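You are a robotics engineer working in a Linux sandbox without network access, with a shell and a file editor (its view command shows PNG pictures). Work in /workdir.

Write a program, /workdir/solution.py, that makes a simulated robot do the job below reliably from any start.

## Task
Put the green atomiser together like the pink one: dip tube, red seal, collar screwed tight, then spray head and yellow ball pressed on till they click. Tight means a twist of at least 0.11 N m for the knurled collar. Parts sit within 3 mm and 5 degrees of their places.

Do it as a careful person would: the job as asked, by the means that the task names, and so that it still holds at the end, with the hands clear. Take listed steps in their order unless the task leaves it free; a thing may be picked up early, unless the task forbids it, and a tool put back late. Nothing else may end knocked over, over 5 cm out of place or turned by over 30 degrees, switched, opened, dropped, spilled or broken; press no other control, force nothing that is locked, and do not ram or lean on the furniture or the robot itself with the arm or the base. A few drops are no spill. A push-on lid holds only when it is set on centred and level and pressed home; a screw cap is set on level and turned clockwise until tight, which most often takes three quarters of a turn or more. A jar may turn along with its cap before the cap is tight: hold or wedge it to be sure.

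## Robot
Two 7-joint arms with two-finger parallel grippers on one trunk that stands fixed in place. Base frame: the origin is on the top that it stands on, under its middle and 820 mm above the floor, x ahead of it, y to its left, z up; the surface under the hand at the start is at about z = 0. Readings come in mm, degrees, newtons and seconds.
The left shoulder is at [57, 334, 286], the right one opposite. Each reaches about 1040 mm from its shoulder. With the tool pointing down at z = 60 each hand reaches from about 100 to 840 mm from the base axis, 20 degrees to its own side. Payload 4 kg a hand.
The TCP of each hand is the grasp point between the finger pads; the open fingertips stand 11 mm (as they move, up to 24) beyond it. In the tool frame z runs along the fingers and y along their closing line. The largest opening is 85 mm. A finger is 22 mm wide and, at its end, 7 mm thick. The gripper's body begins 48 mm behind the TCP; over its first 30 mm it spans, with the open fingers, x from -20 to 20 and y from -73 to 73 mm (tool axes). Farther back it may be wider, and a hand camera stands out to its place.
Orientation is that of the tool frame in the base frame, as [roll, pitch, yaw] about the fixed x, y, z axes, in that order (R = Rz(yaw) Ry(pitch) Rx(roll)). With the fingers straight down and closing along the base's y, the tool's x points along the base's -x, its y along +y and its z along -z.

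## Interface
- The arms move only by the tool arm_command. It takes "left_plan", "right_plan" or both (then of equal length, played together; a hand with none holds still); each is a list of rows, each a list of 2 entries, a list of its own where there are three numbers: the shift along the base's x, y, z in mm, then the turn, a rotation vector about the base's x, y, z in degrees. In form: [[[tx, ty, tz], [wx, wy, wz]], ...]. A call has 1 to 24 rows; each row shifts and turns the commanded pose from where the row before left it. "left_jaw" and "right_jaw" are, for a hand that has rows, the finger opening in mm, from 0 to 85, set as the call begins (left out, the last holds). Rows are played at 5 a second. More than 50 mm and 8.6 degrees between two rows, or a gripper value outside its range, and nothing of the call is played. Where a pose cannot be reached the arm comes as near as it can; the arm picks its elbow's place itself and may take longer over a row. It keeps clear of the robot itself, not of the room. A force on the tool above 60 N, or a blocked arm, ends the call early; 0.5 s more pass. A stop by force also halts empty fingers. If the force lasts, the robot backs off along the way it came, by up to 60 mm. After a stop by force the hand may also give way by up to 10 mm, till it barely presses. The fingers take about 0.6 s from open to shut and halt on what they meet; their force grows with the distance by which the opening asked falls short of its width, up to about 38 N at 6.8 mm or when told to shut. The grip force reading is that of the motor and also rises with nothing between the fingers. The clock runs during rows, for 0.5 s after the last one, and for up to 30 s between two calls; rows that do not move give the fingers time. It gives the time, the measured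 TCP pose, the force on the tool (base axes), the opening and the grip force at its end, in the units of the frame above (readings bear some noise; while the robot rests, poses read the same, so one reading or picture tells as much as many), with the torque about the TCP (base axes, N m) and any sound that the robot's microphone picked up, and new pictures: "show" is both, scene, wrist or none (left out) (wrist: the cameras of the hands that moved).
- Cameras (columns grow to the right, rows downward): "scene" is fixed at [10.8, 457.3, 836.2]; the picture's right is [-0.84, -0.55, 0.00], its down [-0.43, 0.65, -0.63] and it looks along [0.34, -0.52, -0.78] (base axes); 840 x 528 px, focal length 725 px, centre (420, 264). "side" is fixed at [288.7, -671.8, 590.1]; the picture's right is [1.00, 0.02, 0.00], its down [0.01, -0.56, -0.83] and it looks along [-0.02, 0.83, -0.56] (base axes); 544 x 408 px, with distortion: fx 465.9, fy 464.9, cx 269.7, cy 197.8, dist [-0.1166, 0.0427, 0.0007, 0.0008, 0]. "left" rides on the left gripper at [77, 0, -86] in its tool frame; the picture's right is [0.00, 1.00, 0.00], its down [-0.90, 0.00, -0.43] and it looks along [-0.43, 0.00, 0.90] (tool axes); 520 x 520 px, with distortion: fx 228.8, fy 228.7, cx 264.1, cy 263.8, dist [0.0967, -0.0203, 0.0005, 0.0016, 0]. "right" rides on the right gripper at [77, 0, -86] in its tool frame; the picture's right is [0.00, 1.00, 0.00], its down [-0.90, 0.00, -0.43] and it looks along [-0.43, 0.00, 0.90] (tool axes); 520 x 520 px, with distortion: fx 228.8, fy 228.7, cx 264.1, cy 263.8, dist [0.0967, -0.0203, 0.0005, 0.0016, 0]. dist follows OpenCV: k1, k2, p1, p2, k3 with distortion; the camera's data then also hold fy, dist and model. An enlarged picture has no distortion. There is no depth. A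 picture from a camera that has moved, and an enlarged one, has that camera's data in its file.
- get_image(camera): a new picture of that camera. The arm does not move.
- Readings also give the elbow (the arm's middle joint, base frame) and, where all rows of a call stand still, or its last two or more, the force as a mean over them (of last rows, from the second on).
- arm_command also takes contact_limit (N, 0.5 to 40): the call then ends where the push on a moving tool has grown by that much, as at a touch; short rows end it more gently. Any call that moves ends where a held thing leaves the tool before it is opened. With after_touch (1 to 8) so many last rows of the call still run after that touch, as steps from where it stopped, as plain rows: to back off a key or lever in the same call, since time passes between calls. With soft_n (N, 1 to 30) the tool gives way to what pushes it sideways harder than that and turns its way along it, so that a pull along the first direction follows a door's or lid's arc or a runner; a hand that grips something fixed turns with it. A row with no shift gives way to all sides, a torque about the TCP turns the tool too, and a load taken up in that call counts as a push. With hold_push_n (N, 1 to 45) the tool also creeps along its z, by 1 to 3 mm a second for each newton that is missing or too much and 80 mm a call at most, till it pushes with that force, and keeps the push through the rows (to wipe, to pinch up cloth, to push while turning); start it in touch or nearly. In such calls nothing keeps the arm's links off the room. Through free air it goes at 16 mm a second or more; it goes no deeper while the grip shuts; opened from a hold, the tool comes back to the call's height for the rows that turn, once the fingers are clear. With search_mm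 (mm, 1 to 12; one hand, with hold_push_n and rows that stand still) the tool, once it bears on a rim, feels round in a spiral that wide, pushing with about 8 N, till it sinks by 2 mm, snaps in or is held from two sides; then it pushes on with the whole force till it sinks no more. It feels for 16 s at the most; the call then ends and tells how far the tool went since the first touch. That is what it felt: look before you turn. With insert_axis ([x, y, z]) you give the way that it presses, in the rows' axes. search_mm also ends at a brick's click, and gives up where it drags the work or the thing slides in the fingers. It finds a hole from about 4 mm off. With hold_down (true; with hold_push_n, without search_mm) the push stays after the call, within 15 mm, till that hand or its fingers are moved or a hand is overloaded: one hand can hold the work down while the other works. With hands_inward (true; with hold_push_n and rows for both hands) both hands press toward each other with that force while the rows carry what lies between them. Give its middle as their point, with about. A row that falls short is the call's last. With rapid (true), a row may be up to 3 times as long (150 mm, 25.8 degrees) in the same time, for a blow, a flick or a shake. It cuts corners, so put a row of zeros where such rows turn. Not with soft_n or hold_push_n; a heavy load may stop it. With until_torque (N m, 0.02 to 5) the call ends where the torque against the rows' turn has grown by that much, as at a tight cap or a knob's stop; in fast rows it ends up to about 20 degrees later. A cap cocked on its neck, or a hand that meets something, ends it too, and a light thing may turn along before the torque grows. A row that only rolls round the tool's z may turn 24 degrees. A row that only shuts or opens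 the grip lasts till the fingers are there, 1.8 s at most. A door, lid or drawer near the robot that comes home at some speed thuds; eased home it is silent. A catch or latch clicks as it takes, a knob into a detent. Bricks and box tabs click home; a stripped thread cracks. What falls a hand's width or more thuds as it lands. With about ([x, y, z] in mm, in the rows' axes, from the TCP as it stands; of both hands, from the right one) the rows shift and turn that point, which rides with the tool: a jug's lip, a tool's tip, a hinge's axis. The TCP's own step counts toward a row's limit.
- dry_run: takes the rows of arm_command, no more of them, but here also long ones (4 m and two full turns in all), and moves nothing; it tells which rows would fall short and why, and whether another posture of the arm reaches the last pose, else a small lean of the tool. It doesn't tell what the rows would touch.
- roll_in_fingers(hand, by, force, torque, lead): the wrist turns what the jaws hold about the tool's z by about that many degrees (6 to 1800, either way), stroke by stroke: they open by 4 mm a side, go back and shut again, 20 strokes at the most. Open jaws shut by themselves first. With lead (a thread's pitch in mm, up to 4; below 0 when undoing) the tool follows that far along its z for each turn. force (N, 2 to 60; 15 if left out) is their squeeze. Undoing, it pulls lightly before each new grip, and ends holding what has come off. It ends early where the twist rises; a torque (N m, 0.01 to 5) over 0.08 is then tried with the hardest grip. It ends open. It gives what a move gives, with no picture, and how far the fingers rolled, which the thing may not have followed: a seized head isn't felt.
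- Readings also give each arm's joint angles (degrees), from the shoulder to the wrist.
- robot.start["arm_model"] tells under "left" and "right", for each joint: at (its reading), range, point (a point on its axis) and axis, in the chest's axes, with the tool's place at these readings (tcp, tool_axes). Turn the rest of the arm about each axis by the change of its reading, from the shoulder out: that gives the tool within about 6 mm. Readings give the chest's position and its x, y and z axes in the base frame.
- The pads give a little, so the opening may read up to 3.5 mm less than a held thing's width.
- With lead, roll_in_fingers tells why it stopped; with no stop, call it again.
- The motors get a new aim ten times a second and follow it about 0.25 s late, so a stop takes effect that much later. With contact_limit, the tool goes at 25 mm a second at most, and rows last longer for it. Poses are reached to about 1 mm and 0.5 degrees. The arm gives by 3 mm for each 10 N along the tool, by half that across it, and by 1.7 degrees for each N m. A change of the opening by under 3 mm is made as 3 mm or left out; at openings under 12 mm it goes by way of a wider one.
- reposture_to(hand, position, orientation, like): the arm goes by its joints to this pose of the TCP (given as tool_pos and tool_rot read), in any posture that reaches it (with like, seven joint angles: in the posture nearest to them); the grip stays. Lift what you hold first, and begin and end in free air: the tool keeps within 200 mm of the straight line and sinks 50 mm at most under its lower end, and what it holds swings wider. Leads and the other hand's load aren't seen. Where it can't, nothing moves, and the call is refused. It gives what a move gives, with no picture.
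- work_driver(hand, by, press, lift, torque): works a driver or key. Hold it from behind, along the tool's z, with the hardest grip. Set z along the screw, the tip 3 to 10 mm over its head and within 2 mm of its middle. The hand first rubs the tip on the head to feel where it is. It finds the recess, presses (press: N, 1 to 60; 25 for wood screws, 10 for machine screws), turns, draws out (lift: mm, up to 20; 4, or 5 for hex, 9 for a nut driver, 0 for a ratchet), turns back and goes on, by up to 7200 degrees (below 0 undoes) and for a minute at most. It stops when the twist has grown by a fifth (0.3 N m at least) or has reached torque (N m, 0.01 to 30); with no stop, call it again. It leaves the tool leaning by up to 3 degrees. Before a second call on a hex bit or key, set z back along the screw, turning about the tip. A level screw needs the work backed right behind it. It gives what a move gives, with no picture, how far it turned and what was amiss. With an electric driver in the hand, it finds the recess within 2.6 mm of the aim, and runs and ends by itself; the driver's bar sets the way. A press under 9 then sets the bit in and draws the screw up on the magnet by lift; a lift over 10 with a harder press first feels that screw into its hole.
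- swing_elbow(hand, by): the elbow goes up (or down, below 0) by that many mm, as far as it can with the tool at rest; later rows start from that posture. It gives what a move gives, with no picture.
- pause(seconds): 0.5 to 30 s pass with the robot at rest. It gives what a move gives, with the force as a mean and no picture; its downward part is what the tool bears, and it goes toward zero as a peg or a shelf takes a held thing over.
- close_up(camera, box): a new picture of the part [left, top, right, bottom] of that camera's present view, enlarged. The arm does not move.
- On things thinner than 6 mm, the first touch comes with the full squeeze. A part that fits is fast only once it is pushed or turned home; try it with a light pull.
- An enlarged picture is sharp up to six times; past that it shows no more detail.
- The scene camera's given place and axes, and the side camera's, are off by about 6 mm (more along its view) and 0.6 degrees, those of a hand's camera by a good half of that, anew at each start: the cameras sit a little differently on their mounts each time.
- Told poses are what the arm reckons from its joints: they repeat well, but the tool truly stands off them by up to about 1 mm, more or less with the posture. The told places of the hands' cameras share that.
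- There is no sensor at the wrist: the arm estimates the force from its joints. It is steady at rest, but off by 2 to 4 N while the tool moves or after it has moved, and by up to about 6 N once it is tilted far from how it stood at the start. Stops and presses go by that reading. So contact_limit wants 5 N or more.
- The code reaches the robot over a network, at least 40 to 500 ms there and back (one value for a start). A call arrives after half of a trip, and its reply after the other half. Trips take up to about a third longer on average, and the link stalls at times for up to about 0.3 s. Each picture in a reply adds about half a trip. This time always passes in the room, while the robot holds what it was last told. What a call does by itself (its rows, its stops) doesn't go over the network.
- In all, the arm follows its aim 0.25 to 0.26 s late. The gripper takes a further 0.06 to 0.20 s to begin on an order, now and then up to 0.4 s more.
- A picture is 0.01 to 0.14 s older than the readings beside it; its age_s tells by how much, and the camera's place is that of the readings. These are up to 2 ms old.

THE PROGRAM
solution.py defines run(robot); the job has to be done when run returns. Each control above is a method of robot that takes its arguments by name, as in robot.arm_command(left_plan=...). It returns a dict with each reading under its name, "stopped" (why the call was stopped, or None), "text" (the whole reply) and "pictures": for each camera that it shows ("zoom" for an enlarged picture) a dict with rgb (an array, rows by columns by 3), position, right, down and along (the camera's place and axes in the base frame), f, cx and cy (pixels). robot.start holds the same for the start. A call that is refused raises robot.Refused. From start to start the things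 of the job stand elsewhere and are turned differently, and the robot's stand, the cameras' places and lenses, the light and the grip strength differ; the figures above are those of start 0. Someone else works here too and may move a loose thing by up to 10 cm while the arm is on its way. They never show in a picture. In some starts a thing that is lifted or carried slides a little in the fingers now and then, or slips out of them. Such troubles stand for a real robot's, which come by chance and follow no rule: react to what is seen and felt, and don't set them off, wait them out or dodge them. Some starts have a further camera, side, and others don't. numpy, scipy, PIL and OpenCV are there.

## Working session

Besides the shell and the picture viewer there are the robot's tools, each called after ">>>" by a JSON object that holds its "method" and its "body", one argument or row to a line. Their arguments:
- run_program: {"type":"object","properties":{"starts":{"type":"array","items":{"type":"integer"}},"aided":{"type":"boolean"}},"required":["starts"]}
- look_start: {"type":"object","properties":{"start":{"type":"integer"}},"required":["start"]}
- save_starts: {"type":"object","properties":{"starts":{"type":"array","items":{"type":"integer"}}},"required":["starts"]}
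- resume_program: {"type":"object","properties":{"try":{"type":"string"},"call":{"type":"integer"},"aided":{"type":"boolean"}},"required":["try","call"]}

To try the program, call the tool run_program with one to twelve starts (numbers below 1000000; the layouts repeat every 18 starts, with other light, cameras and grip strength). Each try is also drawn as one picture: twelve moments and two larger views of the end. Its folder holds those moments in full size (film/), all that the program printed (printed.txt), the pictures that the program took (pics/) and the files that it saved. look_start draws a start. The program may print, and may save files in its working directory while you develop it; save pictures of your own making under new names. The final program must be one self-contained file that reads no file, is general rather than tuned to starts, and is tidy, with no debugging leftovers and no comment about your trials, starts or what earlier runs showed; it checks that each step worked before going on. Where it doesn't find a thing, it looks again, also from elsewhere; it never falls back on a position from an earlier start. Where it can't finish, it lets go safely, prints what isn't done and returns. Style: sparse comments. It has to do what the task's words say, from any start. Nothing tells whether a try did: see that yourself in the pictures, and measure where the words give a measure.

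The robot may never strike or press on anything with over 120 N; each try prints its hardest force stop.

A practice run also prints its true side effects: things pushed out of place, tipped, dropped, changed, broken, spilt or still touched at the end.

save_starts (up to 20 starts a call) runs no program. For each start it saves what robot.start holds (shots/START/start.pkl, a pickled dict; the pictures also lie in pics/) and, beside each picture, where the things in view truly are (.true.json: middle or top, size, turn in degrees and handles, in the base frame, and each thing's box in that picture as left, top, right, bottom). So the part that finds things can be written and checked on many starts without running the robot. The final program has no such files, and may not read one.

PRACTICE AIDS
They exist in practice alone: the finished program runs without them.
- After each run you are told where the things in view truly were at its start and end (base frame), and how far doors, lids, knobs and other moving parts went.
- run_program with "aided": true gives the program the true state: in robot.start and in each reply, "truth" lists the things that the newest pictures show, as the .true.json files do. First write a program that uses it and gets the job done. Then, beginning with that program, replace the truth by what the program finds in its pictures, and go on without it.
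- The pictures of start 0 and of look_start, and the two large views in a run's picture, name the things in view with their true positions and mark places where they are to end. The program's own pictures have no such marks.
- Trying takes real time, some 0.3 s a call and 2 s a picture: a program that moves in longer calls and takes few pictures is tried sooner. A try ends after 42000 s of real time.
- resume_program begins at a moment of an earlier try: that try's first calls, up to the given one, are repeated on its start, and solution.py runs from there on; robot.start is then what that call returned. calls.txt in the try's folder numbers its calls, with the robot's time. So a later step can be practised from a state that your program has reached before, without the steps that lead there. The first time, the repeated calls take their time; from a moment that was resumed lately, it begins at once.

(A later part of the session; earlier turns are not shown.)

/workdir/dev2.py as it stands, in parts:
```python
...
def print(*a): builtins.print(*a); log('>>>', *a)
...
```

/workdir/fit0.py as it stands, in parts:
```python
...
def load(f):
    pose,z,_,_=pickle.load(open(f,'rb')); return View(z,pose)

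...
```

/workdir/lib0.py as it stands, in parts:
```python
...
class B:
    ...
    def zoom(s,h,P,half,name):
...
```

View /workdir/runs/051_start77/film.png

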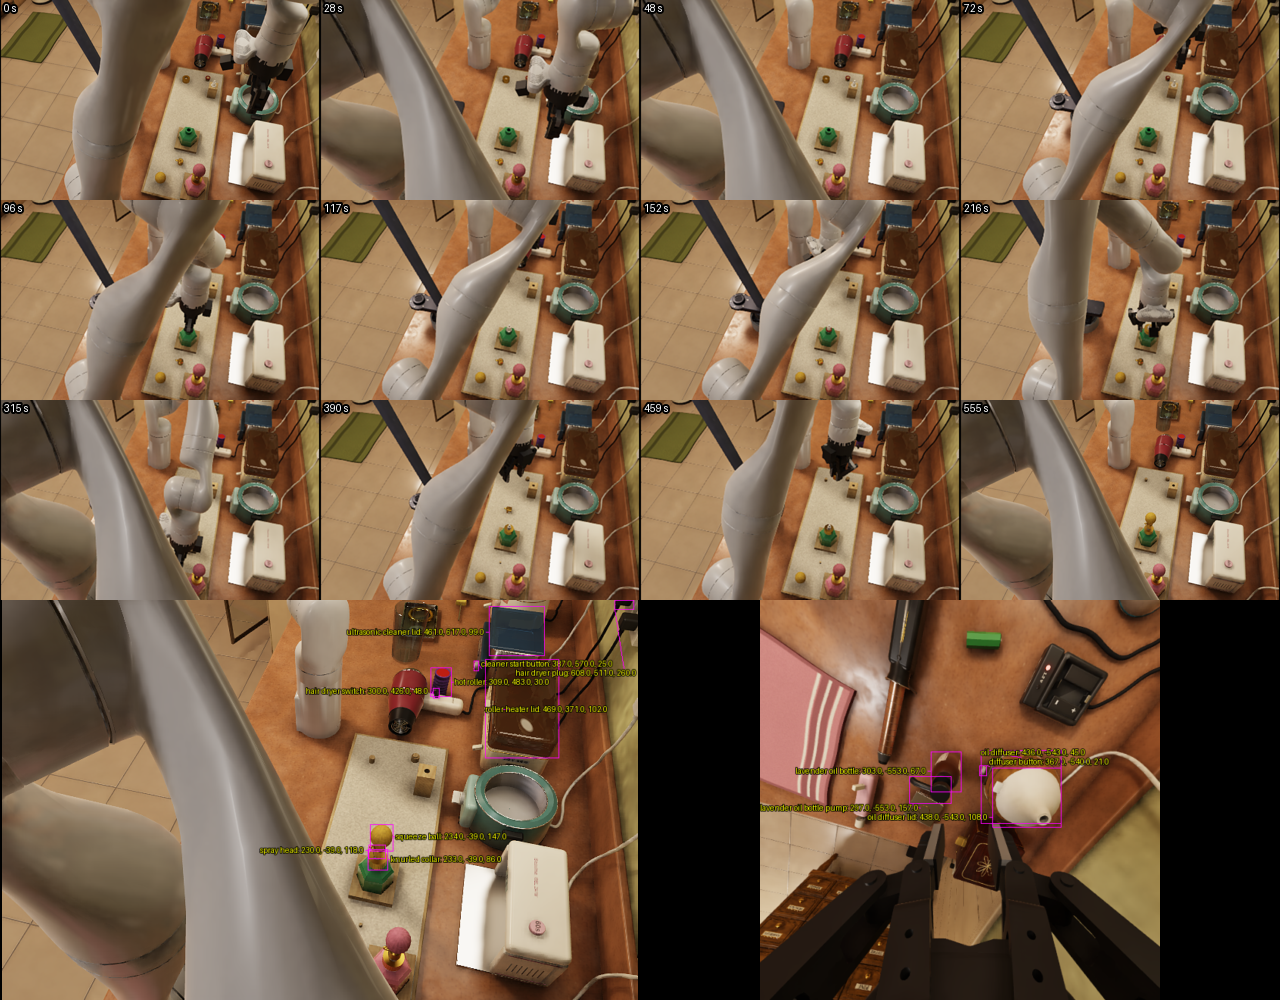

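>>> {"method": "run_program", "body": {
  "starts": [78,79,80,81,82,83]
}}

```text
start 78: the program ran to its end; ended at 431 s after 236 calls; force stops 0; side effects: none; picture: runs/052_start78/film.png
truly, at the start (base frame, mm): dip tube middle [336.0, 196.0, 56.0], turned -87.0 degrees; neck seal middle [306.0, 270.0, 26.0], turned -87.0 degrees; knurled collar middle [223.0, 240.0, 21.0], turned -87.0 degrees; spray head middle [286.0, -112.0, 26.0], turned -87.0 degrees; squeeze ball middle [246.0, -188.0, 36.0], turned -87.0 degrees; wax warmer plug middle [631.0, 247.0, 260.0], turned -87.0 degrees; toothbrush charger plug middle [653.0, -152.0, 260.0], turned -87.0 degrees; nail lamp button middle [536.0, -83.0, 109.0], slid to -0.0 (shut 0.0, open 3.0); roller heater lid middle [489.0, 405.0, 102.0], turned to -0.0 degrees (shut 0.0, open 95.0); make-up lamp switch middle [647.0, -42.0, 375.0], turned to 50.0 degrees (shut 0.0, open 50.0); roller heater plug middle [618.0, 477.0, 260.0], turned -87.0 degrees; ring box middle [586.0, -177.0, 497.0], turned -85.0 degrees; curling wand plug middle [658.0, -242.0, 260.0], turned -87.0 degrees; nail lamp plug middle [642.0, 48.0, 260.0], turned -87.0 degrees; ring box lid middle [585.0, -177.0, 519.0], turned to -0.0 degrees (shut 0.0, open 115.0); finished pink atomiser middle [351.0, -179.0, 92.0], turned -87.0 degrees
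truly, at the end (base frame, mm): dip tube middle [292.0, -27.0, 72.0], turned -96.0 degrees; neck seal middle [292.0, -27.0, 90.0], turned -79.0 degrees; knurled collar middle [293.0, -27.0, 86.0], turned -141.0 degrees; spray head middle [288.0, -27.0, 118.0], turned -88.0 degrees; squeeze ball middle [292.0, -27.0, 147.0], turned -90.0 degrees; lavender oil bottle pump middle [404.0, -531.0, 157.0], slid to -0.0 (shut 0.0, open 14.0); lavender oil bottle middle [410.0, -531.0, 67.0], turned -87.0 degrees; ultrasonic cleaner lid middle [457.0, 648.0, 99.0], turned to -0.0 degrees (shut 0.0, open 100.0); hair dryer switch middle [315.0, 443.0, 48.0], turned to -0.0 degrees (shut 0.0, open 50.0); hot roller middle [319.0, 501.0, 30.0], turned 93.0 degrees; cleaner start button middle [388.0, 595.0, 25.0], slid to -0.0 (shut 0.0, open 3.0); roller heater lid middle [489.0, 405.0, 102.0], turned to -0.0 degrees (shut 0.0, open 95.0); oil diffuser lid middle [544.0, -509.0, 108.0], turned to -0.0 degrees (shut 0.0, open 100.0); hair dryer middle [299.0, 409.0, 36.0], turned -87.0 degrees; curling wand middle [291.0, -452.0, 18.0], turned -87.0 degrees; hair dryer plug middle [614.0, 557.0, 260.0], turned -87.0 degrees
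truly, parts that move: nail lamp button slides from 0 (shut) to 3 (open) mm: -0 at the start, -0 to -0 on the way, -0 at the end; roller heater lid turns from 0 (shut) to 95 (open) degrees: -0 at the start, -0 to -0 on the way, -0 at the end; make-up lamp switch turns from 0 (shut) to 50 (open) degrees: 50 at the start, 50 to 50 on the way, 50 at the end; ring box lid turns from 0 (shut) to 115 (open) degrees: -0 at the start, -0 to -0 on the way, -0 at the end; hair dryer switch turns from 0 (shut) to 50 (open) degrees: -0 at the start, -0 to -0 on the way, -0 at the end; ultrasonic cleaner lid turns from 0 (shut) to 100 (open) degrees: -0 at the start, -0 to -0 on the way, -0 at the end; cleaner start button slides from 0 (shut) to 3 (open) mm: -0 at the start, -0 to -0 on the way, -0 at the end; lavender oil bottle pump slides from 0 (shut) to 14 (open) mm: -0 at the start, -0 to -0 on the way, -0 at the end
Starting over: the collar slipped out of the fingers.
The atomiser is put together.

start 79: the program ran to its end; ended at 496 s after 258 calls; force stops 0; side effects: none; picture: runs/052_start79/film.png
truly, at the start (base frame, mm): dip tube middle [390.0, 101.0, 56.0], turned -102.0 degrees; neck seal middle [381.0, 180.0, 26.0], turned -102.0 degrees; knurled collar middle [293.0, 173.0, 21.0], turned -102.0 degrees; spray head middle [262.0, -183.0, 26.0], turned -102.0 degrees; squeeze ball middle [203.0, -246.0, 36.0], turned -102.0 degrees; nail lamp plug middle [647.0, -123.0, 260.0], turned -102.0 degrees; toothbrush charger plug middle [605.0, -318.0, 260.0], turned -102.0 degrees; nail lamp button middle [510.0, -221.0, 109.0], slid to -0.0 (shut 0.0, open 3.0); curling wand plug middle [586.0, -406.0, 260.0], turned -102.0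 degrees; wax warmer plug middle [688.0, 73.0, 260.0], turned -102.0 degrees; nail lamp middle [502.0, -163.0, 53.0], turned -102.0 degrees; roller heater lid middle [593.0, 262.0, 102.0], turned to -0.0 degrees (shut 0.0, open 95.0); finished pink atomiser middle [307.0, -265.0, 92.0], turned -102.0 degrees; wax heat dial middle [451.0, 63.0, 40.0], turned to 0.0 degrees (shut 0.0, open 140.0); roller heater switch middle [509.0, 203.0, 28.0], turned to -0.0 degrees (shut 0.0, open 50.0); toothbrush charger cord middle [593.0, -302.0, 85.0]
truly, at the end (base frame, mm): dip tube middle [291.0, -103.0, 72.0], turned -102.0 degrees; neck seal middle [291.0, -104.0, 90.0], turned -104.0 degrees; knurled collar middle [290.0, -103.0, 86.0], turned -119.0 degrees; spray head middle [287.0, -102.0, 118.0], turned -102.0 degrees; squeeze ball middle [290.0, -104.0, 147.0], turned -82.0 degrees; lavender oil bottle pump middle [266.0, -619.0, 157.0], slid to -0.0 (shut 0.0, open 14.0); oil diffuser lid middle [407.0, -634.0, 108.0], turned to -0.0 degrees (shut 0.0, open 100.0); oil diffuser plug middle [544.0, -602.0, 260.0], turned -102.0 degrees; lavender oil bottle middle [272.0, -620.0, 67.0], turned -102.0 degrees; battery charger plug middle [572.0, -470.0, 260.0], turned -102.0 degrees; diffuser button middle [336.0, -619.0, 21.0], slid to -0.0 (shut 0.0, open 3.0); sprung minus contact middle [416.0, -472.0, 24.0], slid to -0.0 (shut 0.0, open 4.0); oil diffuser middle [404.0, -633.0, 45.0], turned -102.0 degrees; oil diffuser cord middle [532.0, -588.0, 83.0]; rechargeable cell middle [296.0, -437.0, 8.0], turned -82.0 degrees; battery charger middle [428.0, -475.0, 14.0], turned -102.0 degrees
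truly, parts that move: nail lamp button slides from 0 (shut) to 3 (open) mm: -0 at the start, -0 to -0 on the way, -0 at the end; roller heater lid turns from 0 (shut) to 95 (open) degrees: -0 at the start, -0 to -0 on the way, -0 at the end; wax heat dial turns from 0 (shut) to 140 (open) degrees: 0 at the start, 0 to 0 on the way, 0 at the end; roller heater switch turns from 0 (shut) to 50 (open) degrees: -0 at the start, -0 to -0 on the way, -0 at the end; hair dryer switch turns from 0 (shut) to 50 (open) degrees: -0 at the start, -0 to -0 on the way, -0 at the end; cleaner start button slides from 0 (shut) to 3 (open) mm: -0 at the start, -0 to -0 on the way, -0 at the end; ultrasonic cleaner lid turns from 0 (shut) to 100 (open) degrees: -0 at the start, -0 to -0 on the way, -0 at the end; lavender oil bottle pump slides from 0 (shut) to 14 (open) mm: -0 at the start, -0 to -0 on the way, -0 at the end
The atomiser is put together.

start 80: the program ran to its end; ended at 398 s after 203 calls; force stops 0; side effects: none; picture: runs/052_start80/film.png
truly, at the start (base frame, mm): dip tube middle [333.0, 169.0, 56.0], turned -89.0 degrees; neck seal middle [307.0, 243.0, 26.0], turned -89.0 degrees; knurled collar middle [222.0, 217.0, 21.0], turned -89.0 degrees; spray head middle [273.0, -137.0, 26.0], turned -89.0 degrees; squeeze ball middle [230.0, -212.0, 36.0], turned -89.0 degrees; wax warmer plug middle [630.0, 209.0, 260.0], turned -89.0 degrees; roller heater lid middle [494.0, 372.0, 102.0], turned to -0.0 degrees (shut 0.0, open 95.0); wax warmer cord middle [616.0, 220.0, 83.0]; roller heater switch middle [425.0, 296.0, 28.0], turned to -0.0 degrees (shut 0.0, open 50.0); wax warmer middle [489.0, 147.0, 38.0], turned -89.0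 degrees; wax heat dial middle [401.0, 145.0, 40.0], turned to 0.0 degrees (shut 0.0, open 140.0); make-up lamp switch middle [635.0, -80.0, 375.0], turned to 50.0 degrees (shut 0.0, open 50.0); nail lamp plug middle [634.0, 10.0, 260.0], turned -89.0 degrees; nail lamp button middle [524.0, -118.0, 109.0], slid to -0.0 (shut 0.0, open 3.0); roller heater middle [494.0, 372.0, 35.0], turned -89.0 degrees; toothbrush charger plug middle [638.0, -190.0, 260.0], turned -89.0 degrees
truly, at the end (base frame, mm): dip tube middle [283.0, -52.0, 72.0], turned -89.0 degrees; neck seal middle [283.0, -51.0, 90.0], turned -67.0 degrees; knurled collar middle [283.0, -53.0, 86.0], turned -122.0 degrees; spray head middle [279.0, -52.0, 118.0], turned -90.0 degrees; squeeze ball middle [283.0, -52.0, 147.0], turned -89.0 degrees; lavender oil bottle pump middle [376.0, -560.0, 157.0], slid to -0.0 (shut 0.0, open 14.0); lavender oil bottle middle [382.0, -560.0, 67.0], turned -89.0 degrees; ultrasonic cleaner lid middle [471.0, 617.0, 99.0], turned to -0.0 degrees (shut 0.0, open 100.0); oil diffuser lid middle [516.0, -543.0, 108.0], turned to -0.0 degrees (shut 0.0, open 100.0); hot roller middle [327.0, 474.0, 30.0], turned 91.0 degrees; hair dryer switch middle [321.0, 417.0, 48.0], turned to -0.0 degrees (shut 0.0, open 50.0); cleaner start button middle [400.0, 565.0, 25.0], slid to -0.0 (shut 0.0, open 3.0); diffuser button middle [445.0, -544.0, 21.0], slid to -0.0 (shut 0.0, open 3.0); curling wand middle [265.0, -478.0, 18.0], turned -89.0 degrees; hair dryer middle [305.0, 383.0, 36.0], turned -89.0 degrees; curling wand switch middle [259.0, -378.0, 44.0], turned to -0.0 degrees (shut 0.0, open 50.0)
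truly, parts that move: roller heater lid turns from 0 (shut) to 95 (open) degrees: -0 at the start, -0 to -0 on the way, -0 at the end; roller heater switch turns from 0 (shut) to 50 (open) degrees: -0 at the start, -0 to -0 on the way, -0 at the end; wax heat dial turns from 0 (shut) to 140 (open) degrees: 0 at the start, 0 to 0 on the way, 0 at the end; make-up lamp switch turns from 0 (shut) to 50 (open) degrees: 50 at the start, 50 to 50 on the way, 50 at the end; nail lamp button slides from 0 (shut) to 3 (open) mm: -0 at the start, -0 to -0 on the way, -0 at the end; hair dryer switch turns from 0 (shut) to 50 (open) degrees: -0 at the start, -0 to -0 on the way, -0 at the end; ultrasonic cleaner lid turns from 0 (shut) to 100 (open) degrees: -0 at the start, -0 to -0 on the way, -0 at the end; cleaner start button slides from 0 (shut) to 3 (open) mm: -0 at the start, -0 to -0 on the way, -0 at the end
The atomiser is put together.

start 81: the program ran to its end; ended at 426 s after 195 calls; force stops 0; side effects: atomiser head is still touched; picture: runs/052_start81/film.png
truly, at the start (base frame, mm): dip tube middle [323.0, 238.0, 56.0], turned -78.0 degrees; neck seal middle [283.0, 307.0, 26.0], turned -78.0 degrees; knurled collar middle [205.0, 265.0, 21.0], turned -78.0 degrees; spray head middle [322.0, -74.0, 26.0], turned -78.0 degrees; squeeze ball middle [294.0, -155.0, 36.0], turned -78.0 degrees; roller heater plug middle [559.0, 559.0, 260.0], turned -78.0 degrees; hair dryer plug middle [543.0, 637.0, 260.0], turned -78.0 degrees; wax warmer plug middle [607.0, 334.0, 260.0], turned -78.0 degrees; roller heater lid middle [443.0, 468.0, 102.0], turned to -0.0 degrees (shut 0.0, open 95.0); roller heater cord middle [542.0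, 565.0, 82.0]; green atomiser bottle middle [315.0, 12.0, 49.0], turned -78.0 degrees; nail lamp button middle [564.0, -7.0, 109.0], slid to -0.0 (shut 0.0, open 3.0); wax warmer cord middle [591.0, 342.0, 83.0]; finished pink atomiser middle [396.0, -130.0, 92.0], turned -78.0 degrees; hair dryer cord middle [460.0, 621.0, 56.0]; roller heater middle [443.0, 468.0, 35.0], turned -78.0 degrees
truly, at the end (base frame, mm): dip tube middle [331.0, 537.0, 189.0], turned -13.0 degrees; neck seal middle [330.0, 537.0, 207.0], turned -13.0 degrees; knurled collar middle [331.0, 537.0, 204.0], turned -88.0 degrees; spray head middle [329.0, 534.0, 241.0], turned -29.0 degrees; squeeze ball middle [294.0, -155.0, 36.0], turned -78.0 degrees; green atomiser bottle middle [331.0, 538.0, 166.0], turned -20.0 degrees; roller heater lid middle [443.0, 468.0, 102.0], turned to -0.0 degrees (shut 0.0, open 95.0); lavender oil bottle pump middle [502.0, -470.0, 157.0], slid to -0.0 (shut 0.0, open 14.0); roller heater plug middle [559.0, 559.0, 260.0], turned -78.0 degrees; hair dryer plug middle [543.0, 637.0, 260.0], turned -78.0 degrees; hair dryer switch middle [265.0, 479.0, 48.0], turned to -0.0 degrees (shut 0.0, open 50.0); ultrasonic cleaner lid middle [374.0, 704.0, 99.0], turned to -0.0 degrees (shut 0.0, open 100.0); hot roller middle [260.0, 537.0, 30.0], turned 102.0 degrees; hair dryer cord middle [460.0, 621.0, 56.0]; cleaner start button middle [314.0, 640.0, 25.0], slid to -0.0 (shut 0.0, open 3.0); hair dryer middle [255.0, 444.0, 36.0], turned -78.0 degrees
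truly, parts that move: roller heater lid turns from 0 (shut) to 95 (open) degrees: -0 at the start, -0 to -0 on the way, -0 at the end; nail lamp button slides from 0 (shut) to 3 (open) mm: -0 at the start, -0 to -0 on the way, -0 at the end; hair dryer switch turns from 0 (shut) to 50 (open) degrees: -0 at the start, -0 to -0 on the way, -0 at the end; ultrasonic cleaner lid turns from 0 (shut) to 100 (open) degrees: -0 at the start, -0 to -0 on the way, -0 at the end; cleaner start button slides from 0 (shut) to 3 (open) mm: -0 at the start, -0 to -0 on the way, -0 at the end; wax heat dial turns from 0 (shut) to 140 (open) degrees: 0 at the start, 0 to 0 on the way, 0 at the end; curling wand switch turns from 0 (shut) to 50 (open) degrees: -0 at the start, -0 to -0 on the way, -0 at the end; roller heater switch turns from 0 (shut) to 50 (open) degrees: -0 at the start, -0 to -0 on the way, -0 at the end
Stopped: the spray head would not go on. Not done: spray head, ball.

start 82: the program ran to its end; ended at 398 s after 210 calls; force stops 0; side effects: none; picture: runs/052_start82/film.png
truly, at the start (base frame, mm): dip tube middle [375.0, 145.0, 56.0], turned -95.0 degrees; neck seal middle [356.0, 221.0, 26.0], turned -95.0 degrees; knurled collar middle [269.0, 203.0, 21.0], turned -95.0 degrees; spray head middle [285.0, -154.0, 26.0], turned -95.0 degrees; squeeze ball middle [235.0, -224.0, 36.0], turned -95.0 degrees; roller heater lid middle [555.0, 331.0, 102.0], turned to -0.0 degrees (shut 0.0, open 95.0); make-up lamp switch middle [651.0, -133.0, 375.0], turned to 50.0 degrees (shut 0.0, open 50.0); nail lamp button middle [536.0, -159.0, 109.0], slid to -0.0 (shut 0.0, open 3.0); wax warmer plug middle [675.0, 156.0, 260.0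], turned -95.0 degrees; nail lamp plug middle [658.0, -44.0, 260.0], turned -95.0 degrees; roller heater switch middle [479.0, 262.0, 28.0], turned to -0.0 degrees (shut 0.0, open 50.0); nail lamp middle [521.0, -103.0, 53.0], turned -95.0 degrees; roller heater middle [556.0, 331.0, 35.0], turned -95.0 degrees; hair dryer switch middle [388.0, 392.0, 48.0], turned to -0.0 degrees (shut 0.0, open 50.0); finished pink atomiser middle [340.0, -229.0, 92.0], turned -95.0 degrees; wax heat dial middle [440.0, 114.0, 40.0], turned to 0.0 degrees (shut 0.0, open 140.0)
truly, at the end (base frame, mm): dip tube middle [303.0, -71.0, 72.0], turned -88.0 degrees; neck seal middle [302.0, -71.0, 90.0], turned -88.0 degrees; knurled collar middle [303.0, -71.0, 86.0], turned -110.0 degrees; spray head middle [299.0, -71.0, 118.0], turned -93.0 degrees; squeeze ball middle [303.0, -72.0, 147.0], turned -94.0 degrees; lavender oil bottle pump middle [345.0, -585.0, 157.0], slid to -0.0 (shut 0.0, open 14.0); lavender oil bottle middle [351.0, -586.0, 67.0], turned -95.0 degrees; oil diffuser lid middle [487.0, -582.0, 108.0], turned to -0.0 degrees (shut 0.0, open 100.0); hot roller middle [400.0, 449.0, 30.0], turned 85.0 degrees; diffuser button middle [415.0, -576.0, 21.0], slid to -0.0 (shut 0.0, open 3.0); hair dryer switch middle [388.0, 392.0, 48.0], turned to -0.0 degrees (shut 0.0, open 50.0); curling wand middle [243.0, -492.0, 18.0], turned -95.0 degrees; curling wand switch middle [247.0, -392.0, 44.0], turned to -0.0 degrees (shut 0.0, open 50.0); hair dryer middle [368.0, 361.0, 36.0], turned -95.0 degrees; ultrasonic cleaner lid middle [556.0, 576.0, 99.0], turned to -0.0 degrees (shut 0.0, open 100.0); cleaner start button middle [481.0, 532.0, 25.0], slid to -0.0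 (shut 0.0, open 3.0)
truly, parts that move: roller heater lid turns from 0 (shut) to 95 (open) degrees: -0 at the start, -0 to -0 on the way, -0 at the end; make-up lamp switch turns from 0 (shut) to 50 (open) degrees: 50 at the start, 50 to 50 on the way, 50 at the end; nail lamp button slides from 0 (shut) to 3 (open) mm: -0 at the start, -0 to -0 on the way, -0 at the end; roller heater switch turns from 0 (shut) to 50 (open) degrees: -0 at the start, -0 to -0 on the way, -0 at the end; hair dryer switch turns from 0 (shut) to 50 (open) degrees: -0 at the start, -0 to -0 on the way, -0 at the end; wax heat dial turns from 0 (shut) to 140 (open) degrees: 0 at the start, 0 to 0 on the way, 0 at the end; ultrasonic cleaner lid turns from 0 (shut) to 100 (open) degrees: -0 at the start, -0 to -0 on the way, -0 at the end; cleaner start button slides from 0 (shut) to 3 (open) mm: -0 at the start, -0 to -0 on the way, -0 at the end
The atomiser is put together.

start 83: the program ran to its end; ended at 434 s after 233 calls; force stops 0; side effects: none; picture: runs/052_start83/film.png
truly, at the start (base frame, mm): dip tube middle [309.0, 201.0, 56.0], turned -85.0 degrees; neck seal middle [277.0, 273.0, 26.0], turned -85.0 degrees; knurled collar middle [195.0, 241.0, 21.0], turned -85.0 degrees; spray head middle [269.0, -109.0, 26.0], turned -85.0 degrees; squeeze ball middle [232.0, -186.0, 36.0], turned -85.0 degrees; wax warmer plug middle [602.0, 261.0, 260.0], turned -85.0 degrees; nail lamp button middle [518.0, -72.0, 109.0], slid to -0.0 (shut 0.0, open 3.0); toothbrush charger plug middle [637.0, -137.0, 260.0], turned -85.0 degrees; make-up lamp switch middle [627.0, -28.0, 375.0], turned to 50.0 degrees (shut 0.0, open 50.0); nail lamp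 plug middle [619.0, 62.0, 260.0], turned -85.0 degrees; roller heater plug middle [582.0, 490.0, 260.0], turned -85.0 degrees; nail lamp middle [493.0, -19.0, 53.0], turned -85.0 degrees; roller heater lid middle [455.0, 414.0, 102.0], turned to -0.0 degrees (shut 0.0, open 95.0); curling wand plug middle [644.0, -227.0, 260.0], turned -85.0 degrees; ring box middle [571.0, -164.0, 497.0], turned -84.0 degrees; toothbrush charger cord middle [621.0, -126.0, 85.0]
truly, at the end (base frame, mm): dip tube middle [273.0, -24.0, 72.0], turned -81.0 degrees; neck seal middle [273.0, -23.0, 90.0], turned -81.0 degrees; knurled collar middle [272.0, -24.0, 86.0], turned -133.0 degrees; spray head middle [269.0, -24.0, 118.0], turned -85.0 degrees; squeeze ball middle [273.0, -25.0, 147.0], turned -86.0 degrees; lavender oil bottle pump middle [400.0, -524.0, 157.0], slid to -0.0 (shut 0.0, open 14.0); lavender oil bottle middle [407.0, -524.0, 67.0], turned -85.0 degrees; ultrasonic cleaner lid middle [416.0, 656.0, 99.0], turned to -0.0 degrees (shut 0.0, open 100.0); roller heater lid middle [455.0, 414.0, 102.0], turned to -0.0 degrees (shut 0.0, open 95.0); hair dryer switch middle [280.0, 447.0, 48.0], turned to -0.0 degrees (shut 0.0, open 50.0); hot roller middle [282.0, 504.0, 30.0], turned 95.0 degrees; hair dryer plug middle [575.0, 570.0, 260.0], turned -85.0 degrees; cleaner start button middle [348.0, 600.0, 25.0], slid to -0.0 (shut 0.0, open 3.0); roller heater plug middle [582.0, 490.0, 260.0], turned -85.0 degrees; oil diffuser lid middle [539.0, -497.0, 108.0], turned to -0.0 degrees (shut 0.0, open 100.0); hair dryer cord middle [491.0, 564.0, 56.0]
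truly, parts that move: nail lamp button slides from 0 (shut) to 3 (open) mm: -0 at the start, -0 to -0 on the way, -0 at the end; make-up lamp switch turns from 0 (shut) to 50 (open) degrees: 50 at the start, 50 to 50 on the way, 50 at the end; roller heater lid turns from 0 (shut) to 95 (open) degrees: -0 at the start, -0 to -0 on the way, -0 at the end; ultrasonic cleaner lid turns from 0 (shut) to 100 (open) degrees: -0 at the start, -0 to -0 on the way, -0 at the end; hair dryer switch turns from 0 (shut) to 50 (open) degrees: -0 at the start, -0 to -0 on the way, -0 at the end; cleaner start button slides from 0 (shut) to 3 (open) mm: -0 at the start, -0 to -0 on the way, -0 at the end; lavender oil bottle pump slides from 0 (shut) to 14 (open) mm: -0 at the start, -0 to -0 on the way, -0 at the end; oil diffuser lid turns from 0 (shut) to 100 (open) degrees: -0 at the start, -0 to -0 on the way, -0 at the end
The atomiser is put together.
```

```bash
cd /workdir && cat main.py dev2.py > solution.py; ls runs/052_start81 runs/052_start81/pics | head -80; sed -n 150,200p runs/052_start81/calls.txt | cut -c1-220
```

```text
runs/052_start81:
calls.txt
film
film.png
pics
printed.txt
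solution.py

runs/052_start81/pics:
000_left.json
000_left.png
000_right.json
000_right.png
000_scene.json
000_scene.png
000_side.json
000_side.png
011_zoom.json
011_zoom.png
014_zoom.json
014_zoom.png
016_zoom.json
016_zoom.png
019_zoom.json
019_zoom.png
021_zoom.json
021_zoom.png
024_zoom.json
024_zoom.png
026_zoom.json
026_zoom.png
034_zoom.json
034_zoom.png
037_zoom.json
037_zoom.png
039_zoom.json
039_zoom.png
042_zoom.json
042_zoom.png
044_zoom.json
044_zoom.png
051_zoom.json
051_zoom.png
053_zoom.json
053_zoom.png
059_zoom.json
059_zoom.png
069_zoom.json
069_zoom.png
071_zoom.json
071_zoom.png
078_zoom.json
078_zoom.png
082_zoom.json
082_zoom.png
087_zoom.json
087_zoom.png
095_zoom.json
095_zoom.png
097_zoom.json
097_zoom.png
114_zoom.json
114_zoom.png
118_zoom.json
118_zoom.png
123_zoom.json
123_zoom.png
129_zoom.json
129_zoom.png
132_zoom.json
132_zoom.png
156_zoom.json
156_zoom.png
160_zoom.json
160_zoom.png
165_zoom.json
165_zoom.png
176_zoom.json
176_zoom.png
178_zoom.json
150 370.8 s arm_command
151 372.1 s arm_command
152 373.4 s arm_command
153 375.0 s arm_command
154 375.4 s close_up
155 377.0 s arm_command
156 378.3 s arm_command
157 379.4 s arm_command
158 379.8 s close_up
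159 381.4 s arm_command
160 381.8 s close_up
161 383.4 s arm_command
162 384.7 s arm_command
163 386.0 s arm_command
164 387.3 s arm_command
165 388.7 s arm_command
166 389.1 s close_up
167 390.6 s arm_command
168 391.9 s arm_command
169 393.1 s arm_command
170 393.5 s close_up
171 395.1 s arm_command
172 395.5 s close_up
173 397.1 s arm_command
174 398.4 s arm_command
175 400.0 s arm_command
176 400.4 s close_up
177 402.0 s arm_command
178 403.2 s arm_command
179 404.3 s arm_command
180 404.7 s close_up
181 406.4 s arm_command
182 406.7 s close_up
183 408.4 s arm_command
184 409.6 s arm_command
185 410.9 s arm_command
186 412.2 s arm_command
187 413.6 s arm_command
188 414.9 s arm_command
189 416.2 s arm_command
190 417.6 s arm_command
191 418.1 s close_up
192 419.6 s arm_command
193 421.0 s arm_command
194 422.1 s arm_command
195 426.0 s arm_command
```

>>> {"method": "run_program", "body": {
  "starts": [81],
  "aided": true
}}

```text
start 81: the program ran to its end; ended at 460 s after 213 calls; force stops 0; side effects: none; picture: runs/053_start81/film.png
truly, at the start (base frame, mm): dip tube middle [323.0, 238.0, 56.0], turned -78.0 degrees; neck seal middle [283.0, 307.0, 26.0], turned -78.0 degrees; knurled collar middle [205.0, 265.0, 21.0], turned -78.0 degrees; spray head middle [322.0, -74.0, 26.0], turned -78.0 degrees; squeeze ball middle [294.0, -155.0, 36.0], turned -78.0 degrees; roller heater plug middle [559.0, 559.0, 260.0], turned -78.0 degrees; hair dryer plug middle [543.0, 637.0, 260.0], turned -78.0 degrees; wax warmer plug middle [607.0, 334.0, 260.0], turned -78.0 degrees; roller heater lid middle [443.0, 468.0, 102.0], turned to -0.0 degrees (shut 0.0, open 95.0); roller heater cord middle [542.0, 565.0, 82.0]; green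 atomiser bottle middle [315.0, 12.0, 49.0], turned -78.0 degrees; nail lamp button middle [564.0, -7.0, 109.0], slid to -0.0 (shut 0.0, open 3.0); wax warmer cord middle [591.0, 342.0, 83.0]; finished pink atomiser middle [396.0, -130.0, 92.0], turned -78.0 degrees; hair dryer cord middle [460.0, 621.0, 56.0]; roller heater middle [443.0, 468.0, 35.0], turned -78.0 degrees
truly, at the end (base frame, mm): dip tube middle [315.0, 11.0, 72.0], turned -77.0 degrees; knurled collar middle [315.0, 11.0, 86.0], turned -145.0 degrees; spray head middle [311.0, 10.0, 118.0], turned -80.0 degrees; squeeze ball middle [316.0, 11.0, 147.0], turned -78.0 degrees; roller heater lid middle [443.0, 468.0, 102.0], turned to -0.0 degrees (shut 0.0, open 95.0); lavender oil bottle pump middle [502.0, -470.0, 157.0], slid to -0.0 (shut 0.0, open 14.0); roller heater plug middle [559.0, 559.0, 260.0], turned -78.0 degrees; hair dryer plug middle [543.0, 637.0, 260.0], turned -78.0 degrees; hair dryer switch middle [265.0, 479.0, 48.0], turned to -0.0 degrees (shut 0.0, open 50.0); ultrasonic cleaner lid middle [374.0, 704.0, 99.0], turned to -0.0 degrees (shut 0.0, open 100.0); hot roller middle [260.0, 537.0, 30.0], turned 102.0 degrees; hair dryer cord middle [460.0, 621.0, 56.0]; cleaner start button middle [314.0, 640.0, 25.0], slid to -0.0 (shut 0.0, open 3.0); hair dryer middle [255.0, 444.0, 36.0], turned -78.0 degrees; roller heater middle [443.0, 468.0, 35.0], turned -78.0 degrees; lavender oil bottle middle [508.0, -469.0, 67.0], turned -78.0 degrees
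truly, parts that move: roller heater lid turns from 0 (shut) to 95 (open) degrees: -0 at the start, -0 to -0 on the way, -0 at the end; nail lamp button slides from 0 (shut) to 3 (open) mm: -0 at the start, -0 to -0 on the way, -0 at the end; hair dryer switch turns from 0 (shut) to 50 (open) degrees: -0 at the start, -0 to -0 on the way, -0 at the end; ultrasonic cleaner lid turns from 0 (shut) to 100 (open) degrees: -0 at the start, -0 to -0 on the way, -0 at the end; cleaner start button slides from 0 (shut) to 3 (open) mm: -0 at the start, -0 to -0 on the way, -0 at the end; wax heat dial turns from 0 (shut) to 140 (open) degrees: 0 at the start, 0 to 0 on the way, 0 at the end; curling wand switch turns from 0 (shut) to 50 (open) degrees: -0 at the start, -0 to -0 on the way, -0 at the end; roller heater switch turns from 0 (shut) to 50 (open) degrees: -0 at the start, -0 to -0 on the way, -0 at the end
[ WARN:0@345.242] global loadsave.cpp:1063 imwrite_ Unsupported depth image for selected encoder is fallbacked to CV_8U.
The atomiser is put together.
```

```bash
cd /workdir && ls runs/052_start81/pics | grep png | tail -16; python3 sm.py '053*'; python3 - <<'E'
import cv2,glob,json,numpy as np
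fs=sorted(glob.glob('runs/052_start81/pics/*zoom.png'))[-14:]
ims=[]
for f in fs[:12]:
    im=cv2.resize(cv2.imread(f),(400,400)); j=json.load(open(f[:-3]+'json'))
    print(f[-12:],np.round(j['position'],1) if 'position' in j else j)
    cv2.putText(im,f[-12:-9],(5,25),0,.9,(255,255,0),2); ims.append(im)
cv2.imwrite('v/a.png',np.vstack([np.hstack(ims[i:i+4]) for i in (0,4,8)]))
E
```

```text
132_zoom.png
156_zoom.png
160_zoom.png
165_zoom.png
176_zoom.png
178_zoom.png
185_zoom.png
190_zoom.png
192_zoom.png
198_zoom.png
202_zoom.png
204_zoom.png
209_zoom.png
213_zoom.png
215_zoom.png
224_zoom.png
## 053_start81 ['#213', '460s']
 M[-0.2,0.5,-4.4] M[-0.6,-0.6,-1.4] .93 .75
  dip: .74 rg11.6 set_o .00 H(-1.1,-0.5,30.1 l1,0 .63) T115.7 drop_ z86.7 l-0,0 .69 .98
  seal: .94 rg19.2 set_o .59 H(-1.0,-0.5,25.0 l1,0 .83) T119.2 press push_ z87.3 l-0,-0 .64 .75
  coll: .80 rg29.6 set_o .75 H(-0.2,-0.1,28.1 l0,-0 .89) T111.5 screw r500 r467! r2! z77.3 l0,0 .82 .86
  spra: .87 lg18.1 set_o .82 H(0.3,0.2,26.5 l0,-0 .87) T137.9 press push_ z108.0 l3,0 .94 snap@24 z103.5 l2,0 .93 strai .67 .00
  ball: .92 lg30.4 set_o .77 H(1.6,0.0,42.9 l-1,-0 .98) T168.0 press snap@22 push_ z123.6 l0,0 .95 strai .63 <The atomiser is put together.>
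   T p tube [315,11,72] y-77 t0; k seal [315,12,90] y-76 t0; collar [315,11,86] y-145 t0; y head [311,10,118] y-80 t0; e ball [316,11,147] y-78 t0; bottle [315,11,49] y-78 t0
160_zoom.png [250.1 -73.2 299.7]
165_zoom.png [250.5 -87.2 158.8]
176_zoom.png [241.4  -0.  299.9]
178_zoom.png [240.8  -1.8 238.7]
185_zoom.png [239.   -2.2 233.4]
190_zoom.png [238.5  -2.  300. ]
192_zoom.png [238.4  -1.7 238.6]
198_zoom.png [239.8  -2.2 233.7]
202_zoom.png [239.6  -1.8 300.9]
204_zoom.png [237.8  -2.1 239.7]
209_zoom.png [237.9  -2.8 233.7]
213_zoom.png [239.6  -2.  300.9]
```

View /workdir/v/a.png

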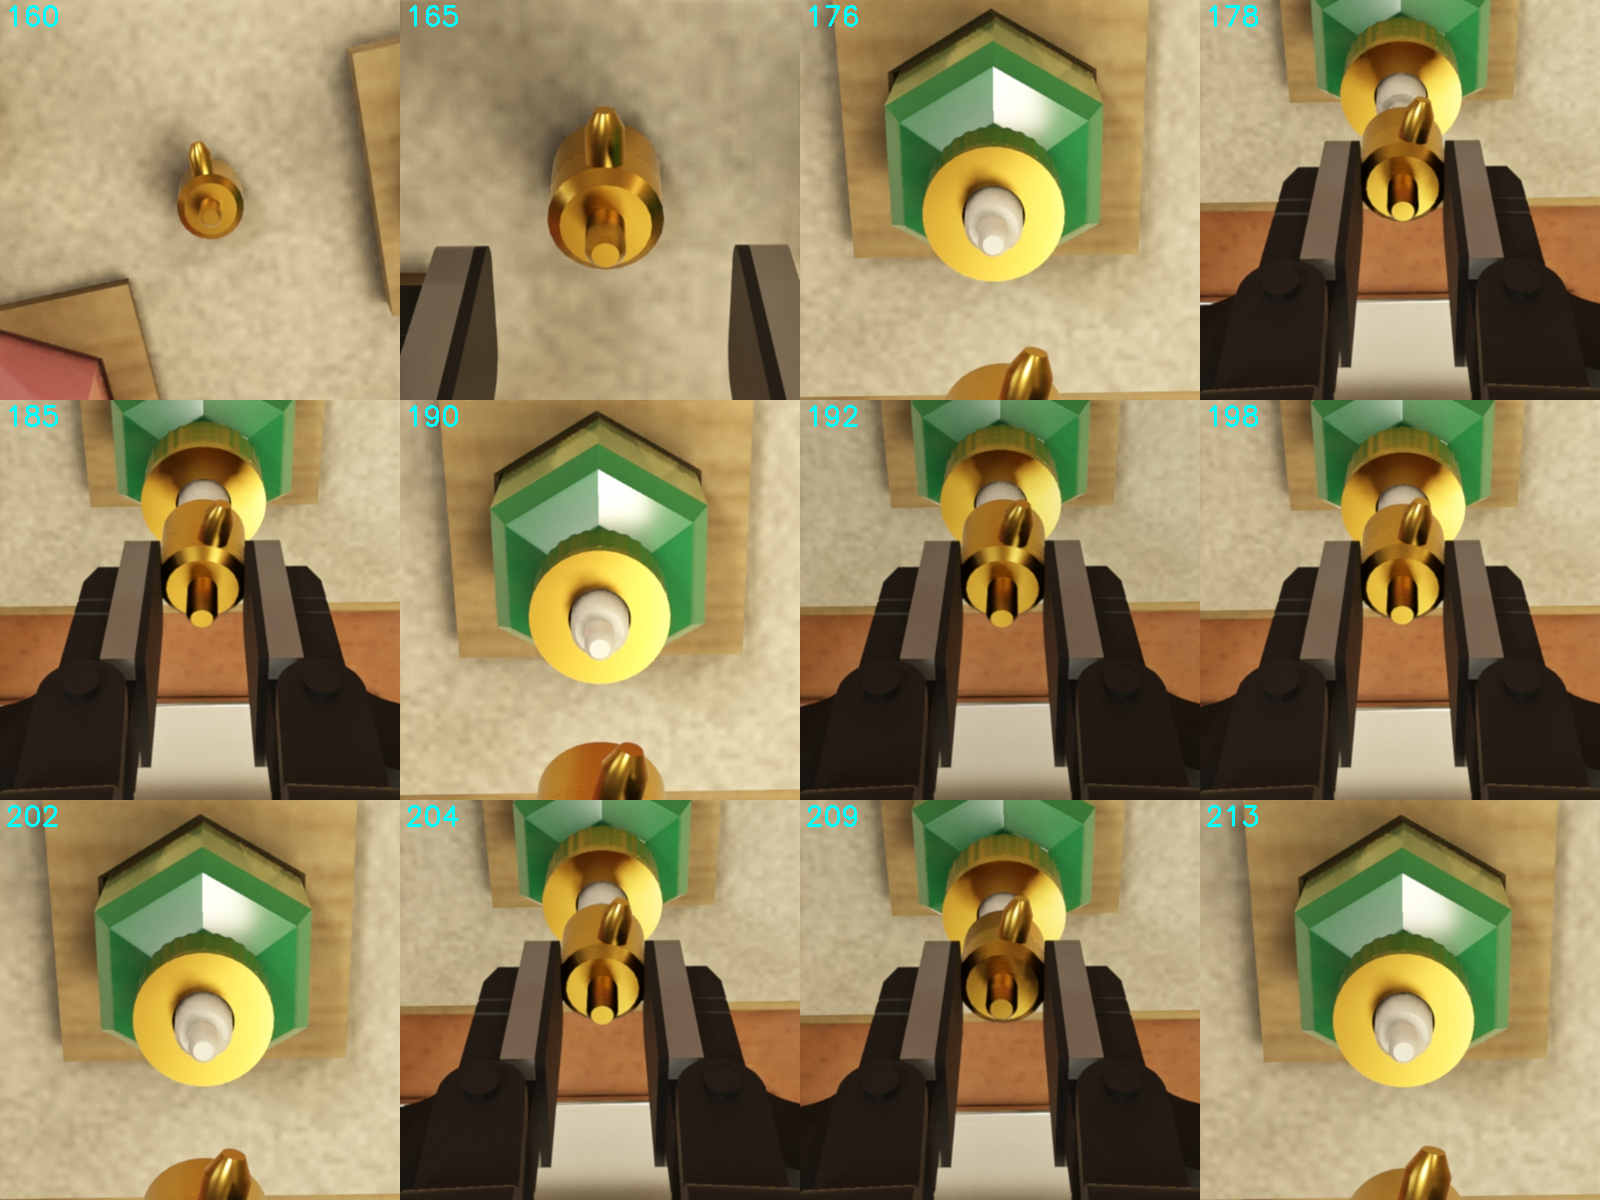

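```bash
cd /workdir && sed -n 136,156p runs/052_start81/calls.txt; cat > solution.py <<'E'
def show(o):
    print({k: o[k] for k in o if k.startswith('left_') or k == 'stopped'})
    print([l for l in o['text'].split('\n') if not l.startswith(('left_', 'right_', 'chest', 'truth'))])
def run(robot):
    show(robot.start)
    show(robot.pause(seconds=1))
    for i in range(3):
        show(robot.arm_command(left_plan=[[[0, 0, -3], [0, 0, 0]]] * 3, contact_limit=7))
E
```

```text
136 351.4 s arm_command
137 352.7 s arm_command
138 354.1 s arm_command
139 355.4 s arm_command
140 357.9 s arm_command
141 359.4 s arm_command
142 360.7 s arm_command
143 362.6 s arm_command
144 364.1 s arm_command
145 364.6 s close_up
146 366.2 s arm_command
147 366.6 s close_up
148 368.2 s arm_command
149 369.5 s arm_command
150 370.8 s arm_command
151 372.1 s arm_command
152 373.4 s arm_command
153 375.0 s arm_command
154 375.4 s close_up
155 377.0 s arm_command
156 378.3 s arm_command
```

>>> {"method": "resume_program", "body": {
  "try": "052_start81",
  "call": 153
}}

```text
start 81: the program ran to its end; ended at 381 s after 4 calls; force stops 0; side effects: atomiser head is still touched; picture: runs/054_start81/film.png
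truly, at the start (base frame, mm): dip tube middle [323.0, 238.0, 56.0], turned -78.0 degrees; neck seal middle [283.0, 307.0, 26.0], turned -78.0 degrees; knurled collar middle [205.0, 265.0, 21.0], turned -78.0 degrees; spray head middle [322.0, -74.0, 26.0], turned -78.0 degrees; squeeze ball middle [294.0, -155.0, 36.0], turned -78.0 degrees; roller heater plug middle [559.0, 559.0, 260.0], turned -78.0 degrees; hair dryer plug middle [543.0, 637.0, 260.0], turned -78.0 degrees; wax warmer plug middle [607.0, 334.0, 260.0], turned -78.0 degrees; roller heater lid middle [443.0, 468.0, 102.0], turned to -0.0 degrees (shut 0.0, open 95.0); roller heater cord middle [542.0, 565.0, 82.0]; green atomiser bottle middle [315.0, 12.0, 49.0], turned -78.0 degrees; nail lamp button middle [564.0, -7.0, 109.0], slid to -0.0 (shut 0.0, open 3.0); wax warmer cord middle [591.0, 342.0, 83.0]; finished pink atomiser middle [396.0, -130.0, 92.0], turned -78.0 degrees; hair dryer cord middle [460.0, 621.0, 56.0]; roller heater middle [443.0, 468.0, 35.0], turned -78.0 degrees
truly, at the end (base frame, mm): dip tube middle [313.0, 12.0, 72.0], turned -71.0 degrees; knurled collar middle [313.0, 12.0, 87.0], turned -146.0 degrees; spray head middle [310.0, 12.0, 125.0], turned -92.0 degrees; squeeze ball middle [294.0, -154.0, 36.0], turned -78.0 degrees; green atomiser bottle middle [314.0, 12.0, 49.0], turned -78.0 degrees; atomiser work board middle [295.0, 79.0, 35.0], turned -78.0 degrees; finished pink atomiser middle [396.0, -129.0, 92.0], turned -78.0 degrees; lavender oil bottle pump middle [502.0, -470.0, 157.0], slid to -0.0 (shut 0.0, open 14.0); nail lamp button middle [564.0, -7.0, 109.0], slid to -0.0 (shut 0.0, open 3.0); wax heat dial middle [394.0, 228.0, 40.0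], turned to 0.0 degrees (shut 0.0, open 140.0); nail lamp middle [533.0, 43.0, 53.0], turned -78.0 degrees; lavender oil bottle middle [508.0, -469.0, 67.0], turned -78.0 degrees; rose face cloth middle [210.0, -586.0, 3.0], its own corners [[346.0, -696.0, 3.0], [322.0, -458.0, 3.0], [81.0, -480.0, 3.0], [106.0, -718.0, 3.0]], 100% lying open; wax warmer middle [480.0, 246.0, 38.0], turned -78.0 degrees; curling wand middle [378.0, -409.0, 18.0], turned -78.0 degrees; toothbrush charger middle [595.0, -128.0, 17.0], turned -78.0 degrees
truly, parts that move: roller heater lid turns from 0 (shut) to 95 (open) degrees: -0 at the start, -0 to -0 on the way, -0 at the end; nail lamp button slides from 0 (shut) to 3 (open) mm: -0 at the start, -0 to -0 on the way, -0 at the end; hair dryer switch turns from 0 (shut) to 50 (open) degrees: -0 at the start, -0 to -0 on the way, -0 at the end; ultrasonic cleaner lid turns from 0 (shut) to 100 (open) degrees: -0 at the start, -0 to -0 on the way, -0 at the end; cleaner start button slides from 0 (shut) to 3 (open) mm: -0 at the start, -0 to -0 on the way, -0 at the end; wax heat dial turns from 0 (shut) to 140 (open) degrees: 0 at the start, 0 to 0 on the way, 0 at the end; curling wand switch turns from 0 (shut) to 50 (open) degrees: -0 at the start, -0 to -0 on the way, -0 at the end; roller heater switch turns from 0 (shut) to 50 (open) degrees: -0 at the start, -0 to -0 on the way, -0 at the end
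48.7], 'left_tool_rot': [-180.0, 0.0, -168.7], 'left_force': [0.7, 1.0, 2.1], 'left_mean force': [0.67, 0.98, 1.96], 'left_ft_torque': [0.04, -0.13, 0.13], 'left_finger_gap': 17.7, 'left_grip_force': 45.8, 'left_joint angles': [30.8, 27.4, -28.4, 107.1, 16.7, 49.6, 101.3], 'left_elbow': [227.1, 237.0, 661.0]}
['t: 376.9']
{'stopped': "stopped in row 3 (left hand): the force on the tool changed by as much as was asked; the commanded pose now lies on the row's line, as far along as the tool got", 'left_tool_pos': [314.2, 12.5, 148.6], 'left_tool_rot': [-179.8, 0.3, -168.7], 'left_force': [0.8, 1.4, 2.0], 'left_ft_torque': [-0.23, -0.17, 0.11], 'left_finger_gap': 17.7, 'left_grip_force': 46.1, 'left_joint angles': [30.9, 27.3, -28.4, 107.3, 17.0, 49.2, 101.0], 'left_elbow': [227.1, 238.0, 661.1]}
['t: 378.4', "left joints allow a turn about the tool's z of: [120.0, -360.0]", "stopped in row 3 (left hand): the force on the tool changed by as much as was asked; the commanded pose now lies on the row's line, as far along as the tool got"]
{'stopped': "stopped in row 3 (left hand): the force on the tool changed by as much as was asked; the commanded pose now lies on the row's line, as far along as the tool got", 'left_tool_pos': [314.0, 12.5, 148.8], 'left_tool_rot': [-179.8, 0.3, -168.7], 'left_force': [0.4, 1.4, 1.3], 'left_ft_torque': [-0.2, -0.31, -0.14], 'left_finger_gap': 17.7, 'left_grip_force': 45.9, 'left_joint angles': [30.8, 27.3, -28.4, 107.3, 17.0, 49.3, 100.9], 'left_elbow': [227.1, 238.0, 661.1]}
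['t: 379.8', "left joints allow a turn about the tool's z of: [120.0, -360.0]", "stopped in row 3 (left hand): the force on the tool changed by as much as was asked; the commanded pose now lies on the row's line, as far along as the tool got"]
{'stopped': "stopped in row 3 (left hand): the force on the tool changed by as much as was asked; the commanded pose now lies on the row's line, as far along as the tool got", 'left_tool_pos': [313.9, 12.5, 148.7], 'left_tool_rot': [-179.7, 0.6, -168.7], 'left_force': [1.0, 1.3, 1.7], 'left_ft_torque': [-0.23, -0.16, -0.11], 'left_finger_gap': 17.7, 'left_grip_force': 45.7, 'left_joint angles': [31.0, 27.1, -28.4, 107.6, 17.3, 48.9, 100.5], 'left_elbow': [225.1, 238.1, 661.9]}
['t: 381.3', "left joints allow a turn about the tool's z of: [120.0, -360.0]", "stopped in row 3 (left hand): the force on the tool changed by as much as was asked; the commanded pose now lies on the row's line, as far along as the tool got"]
```

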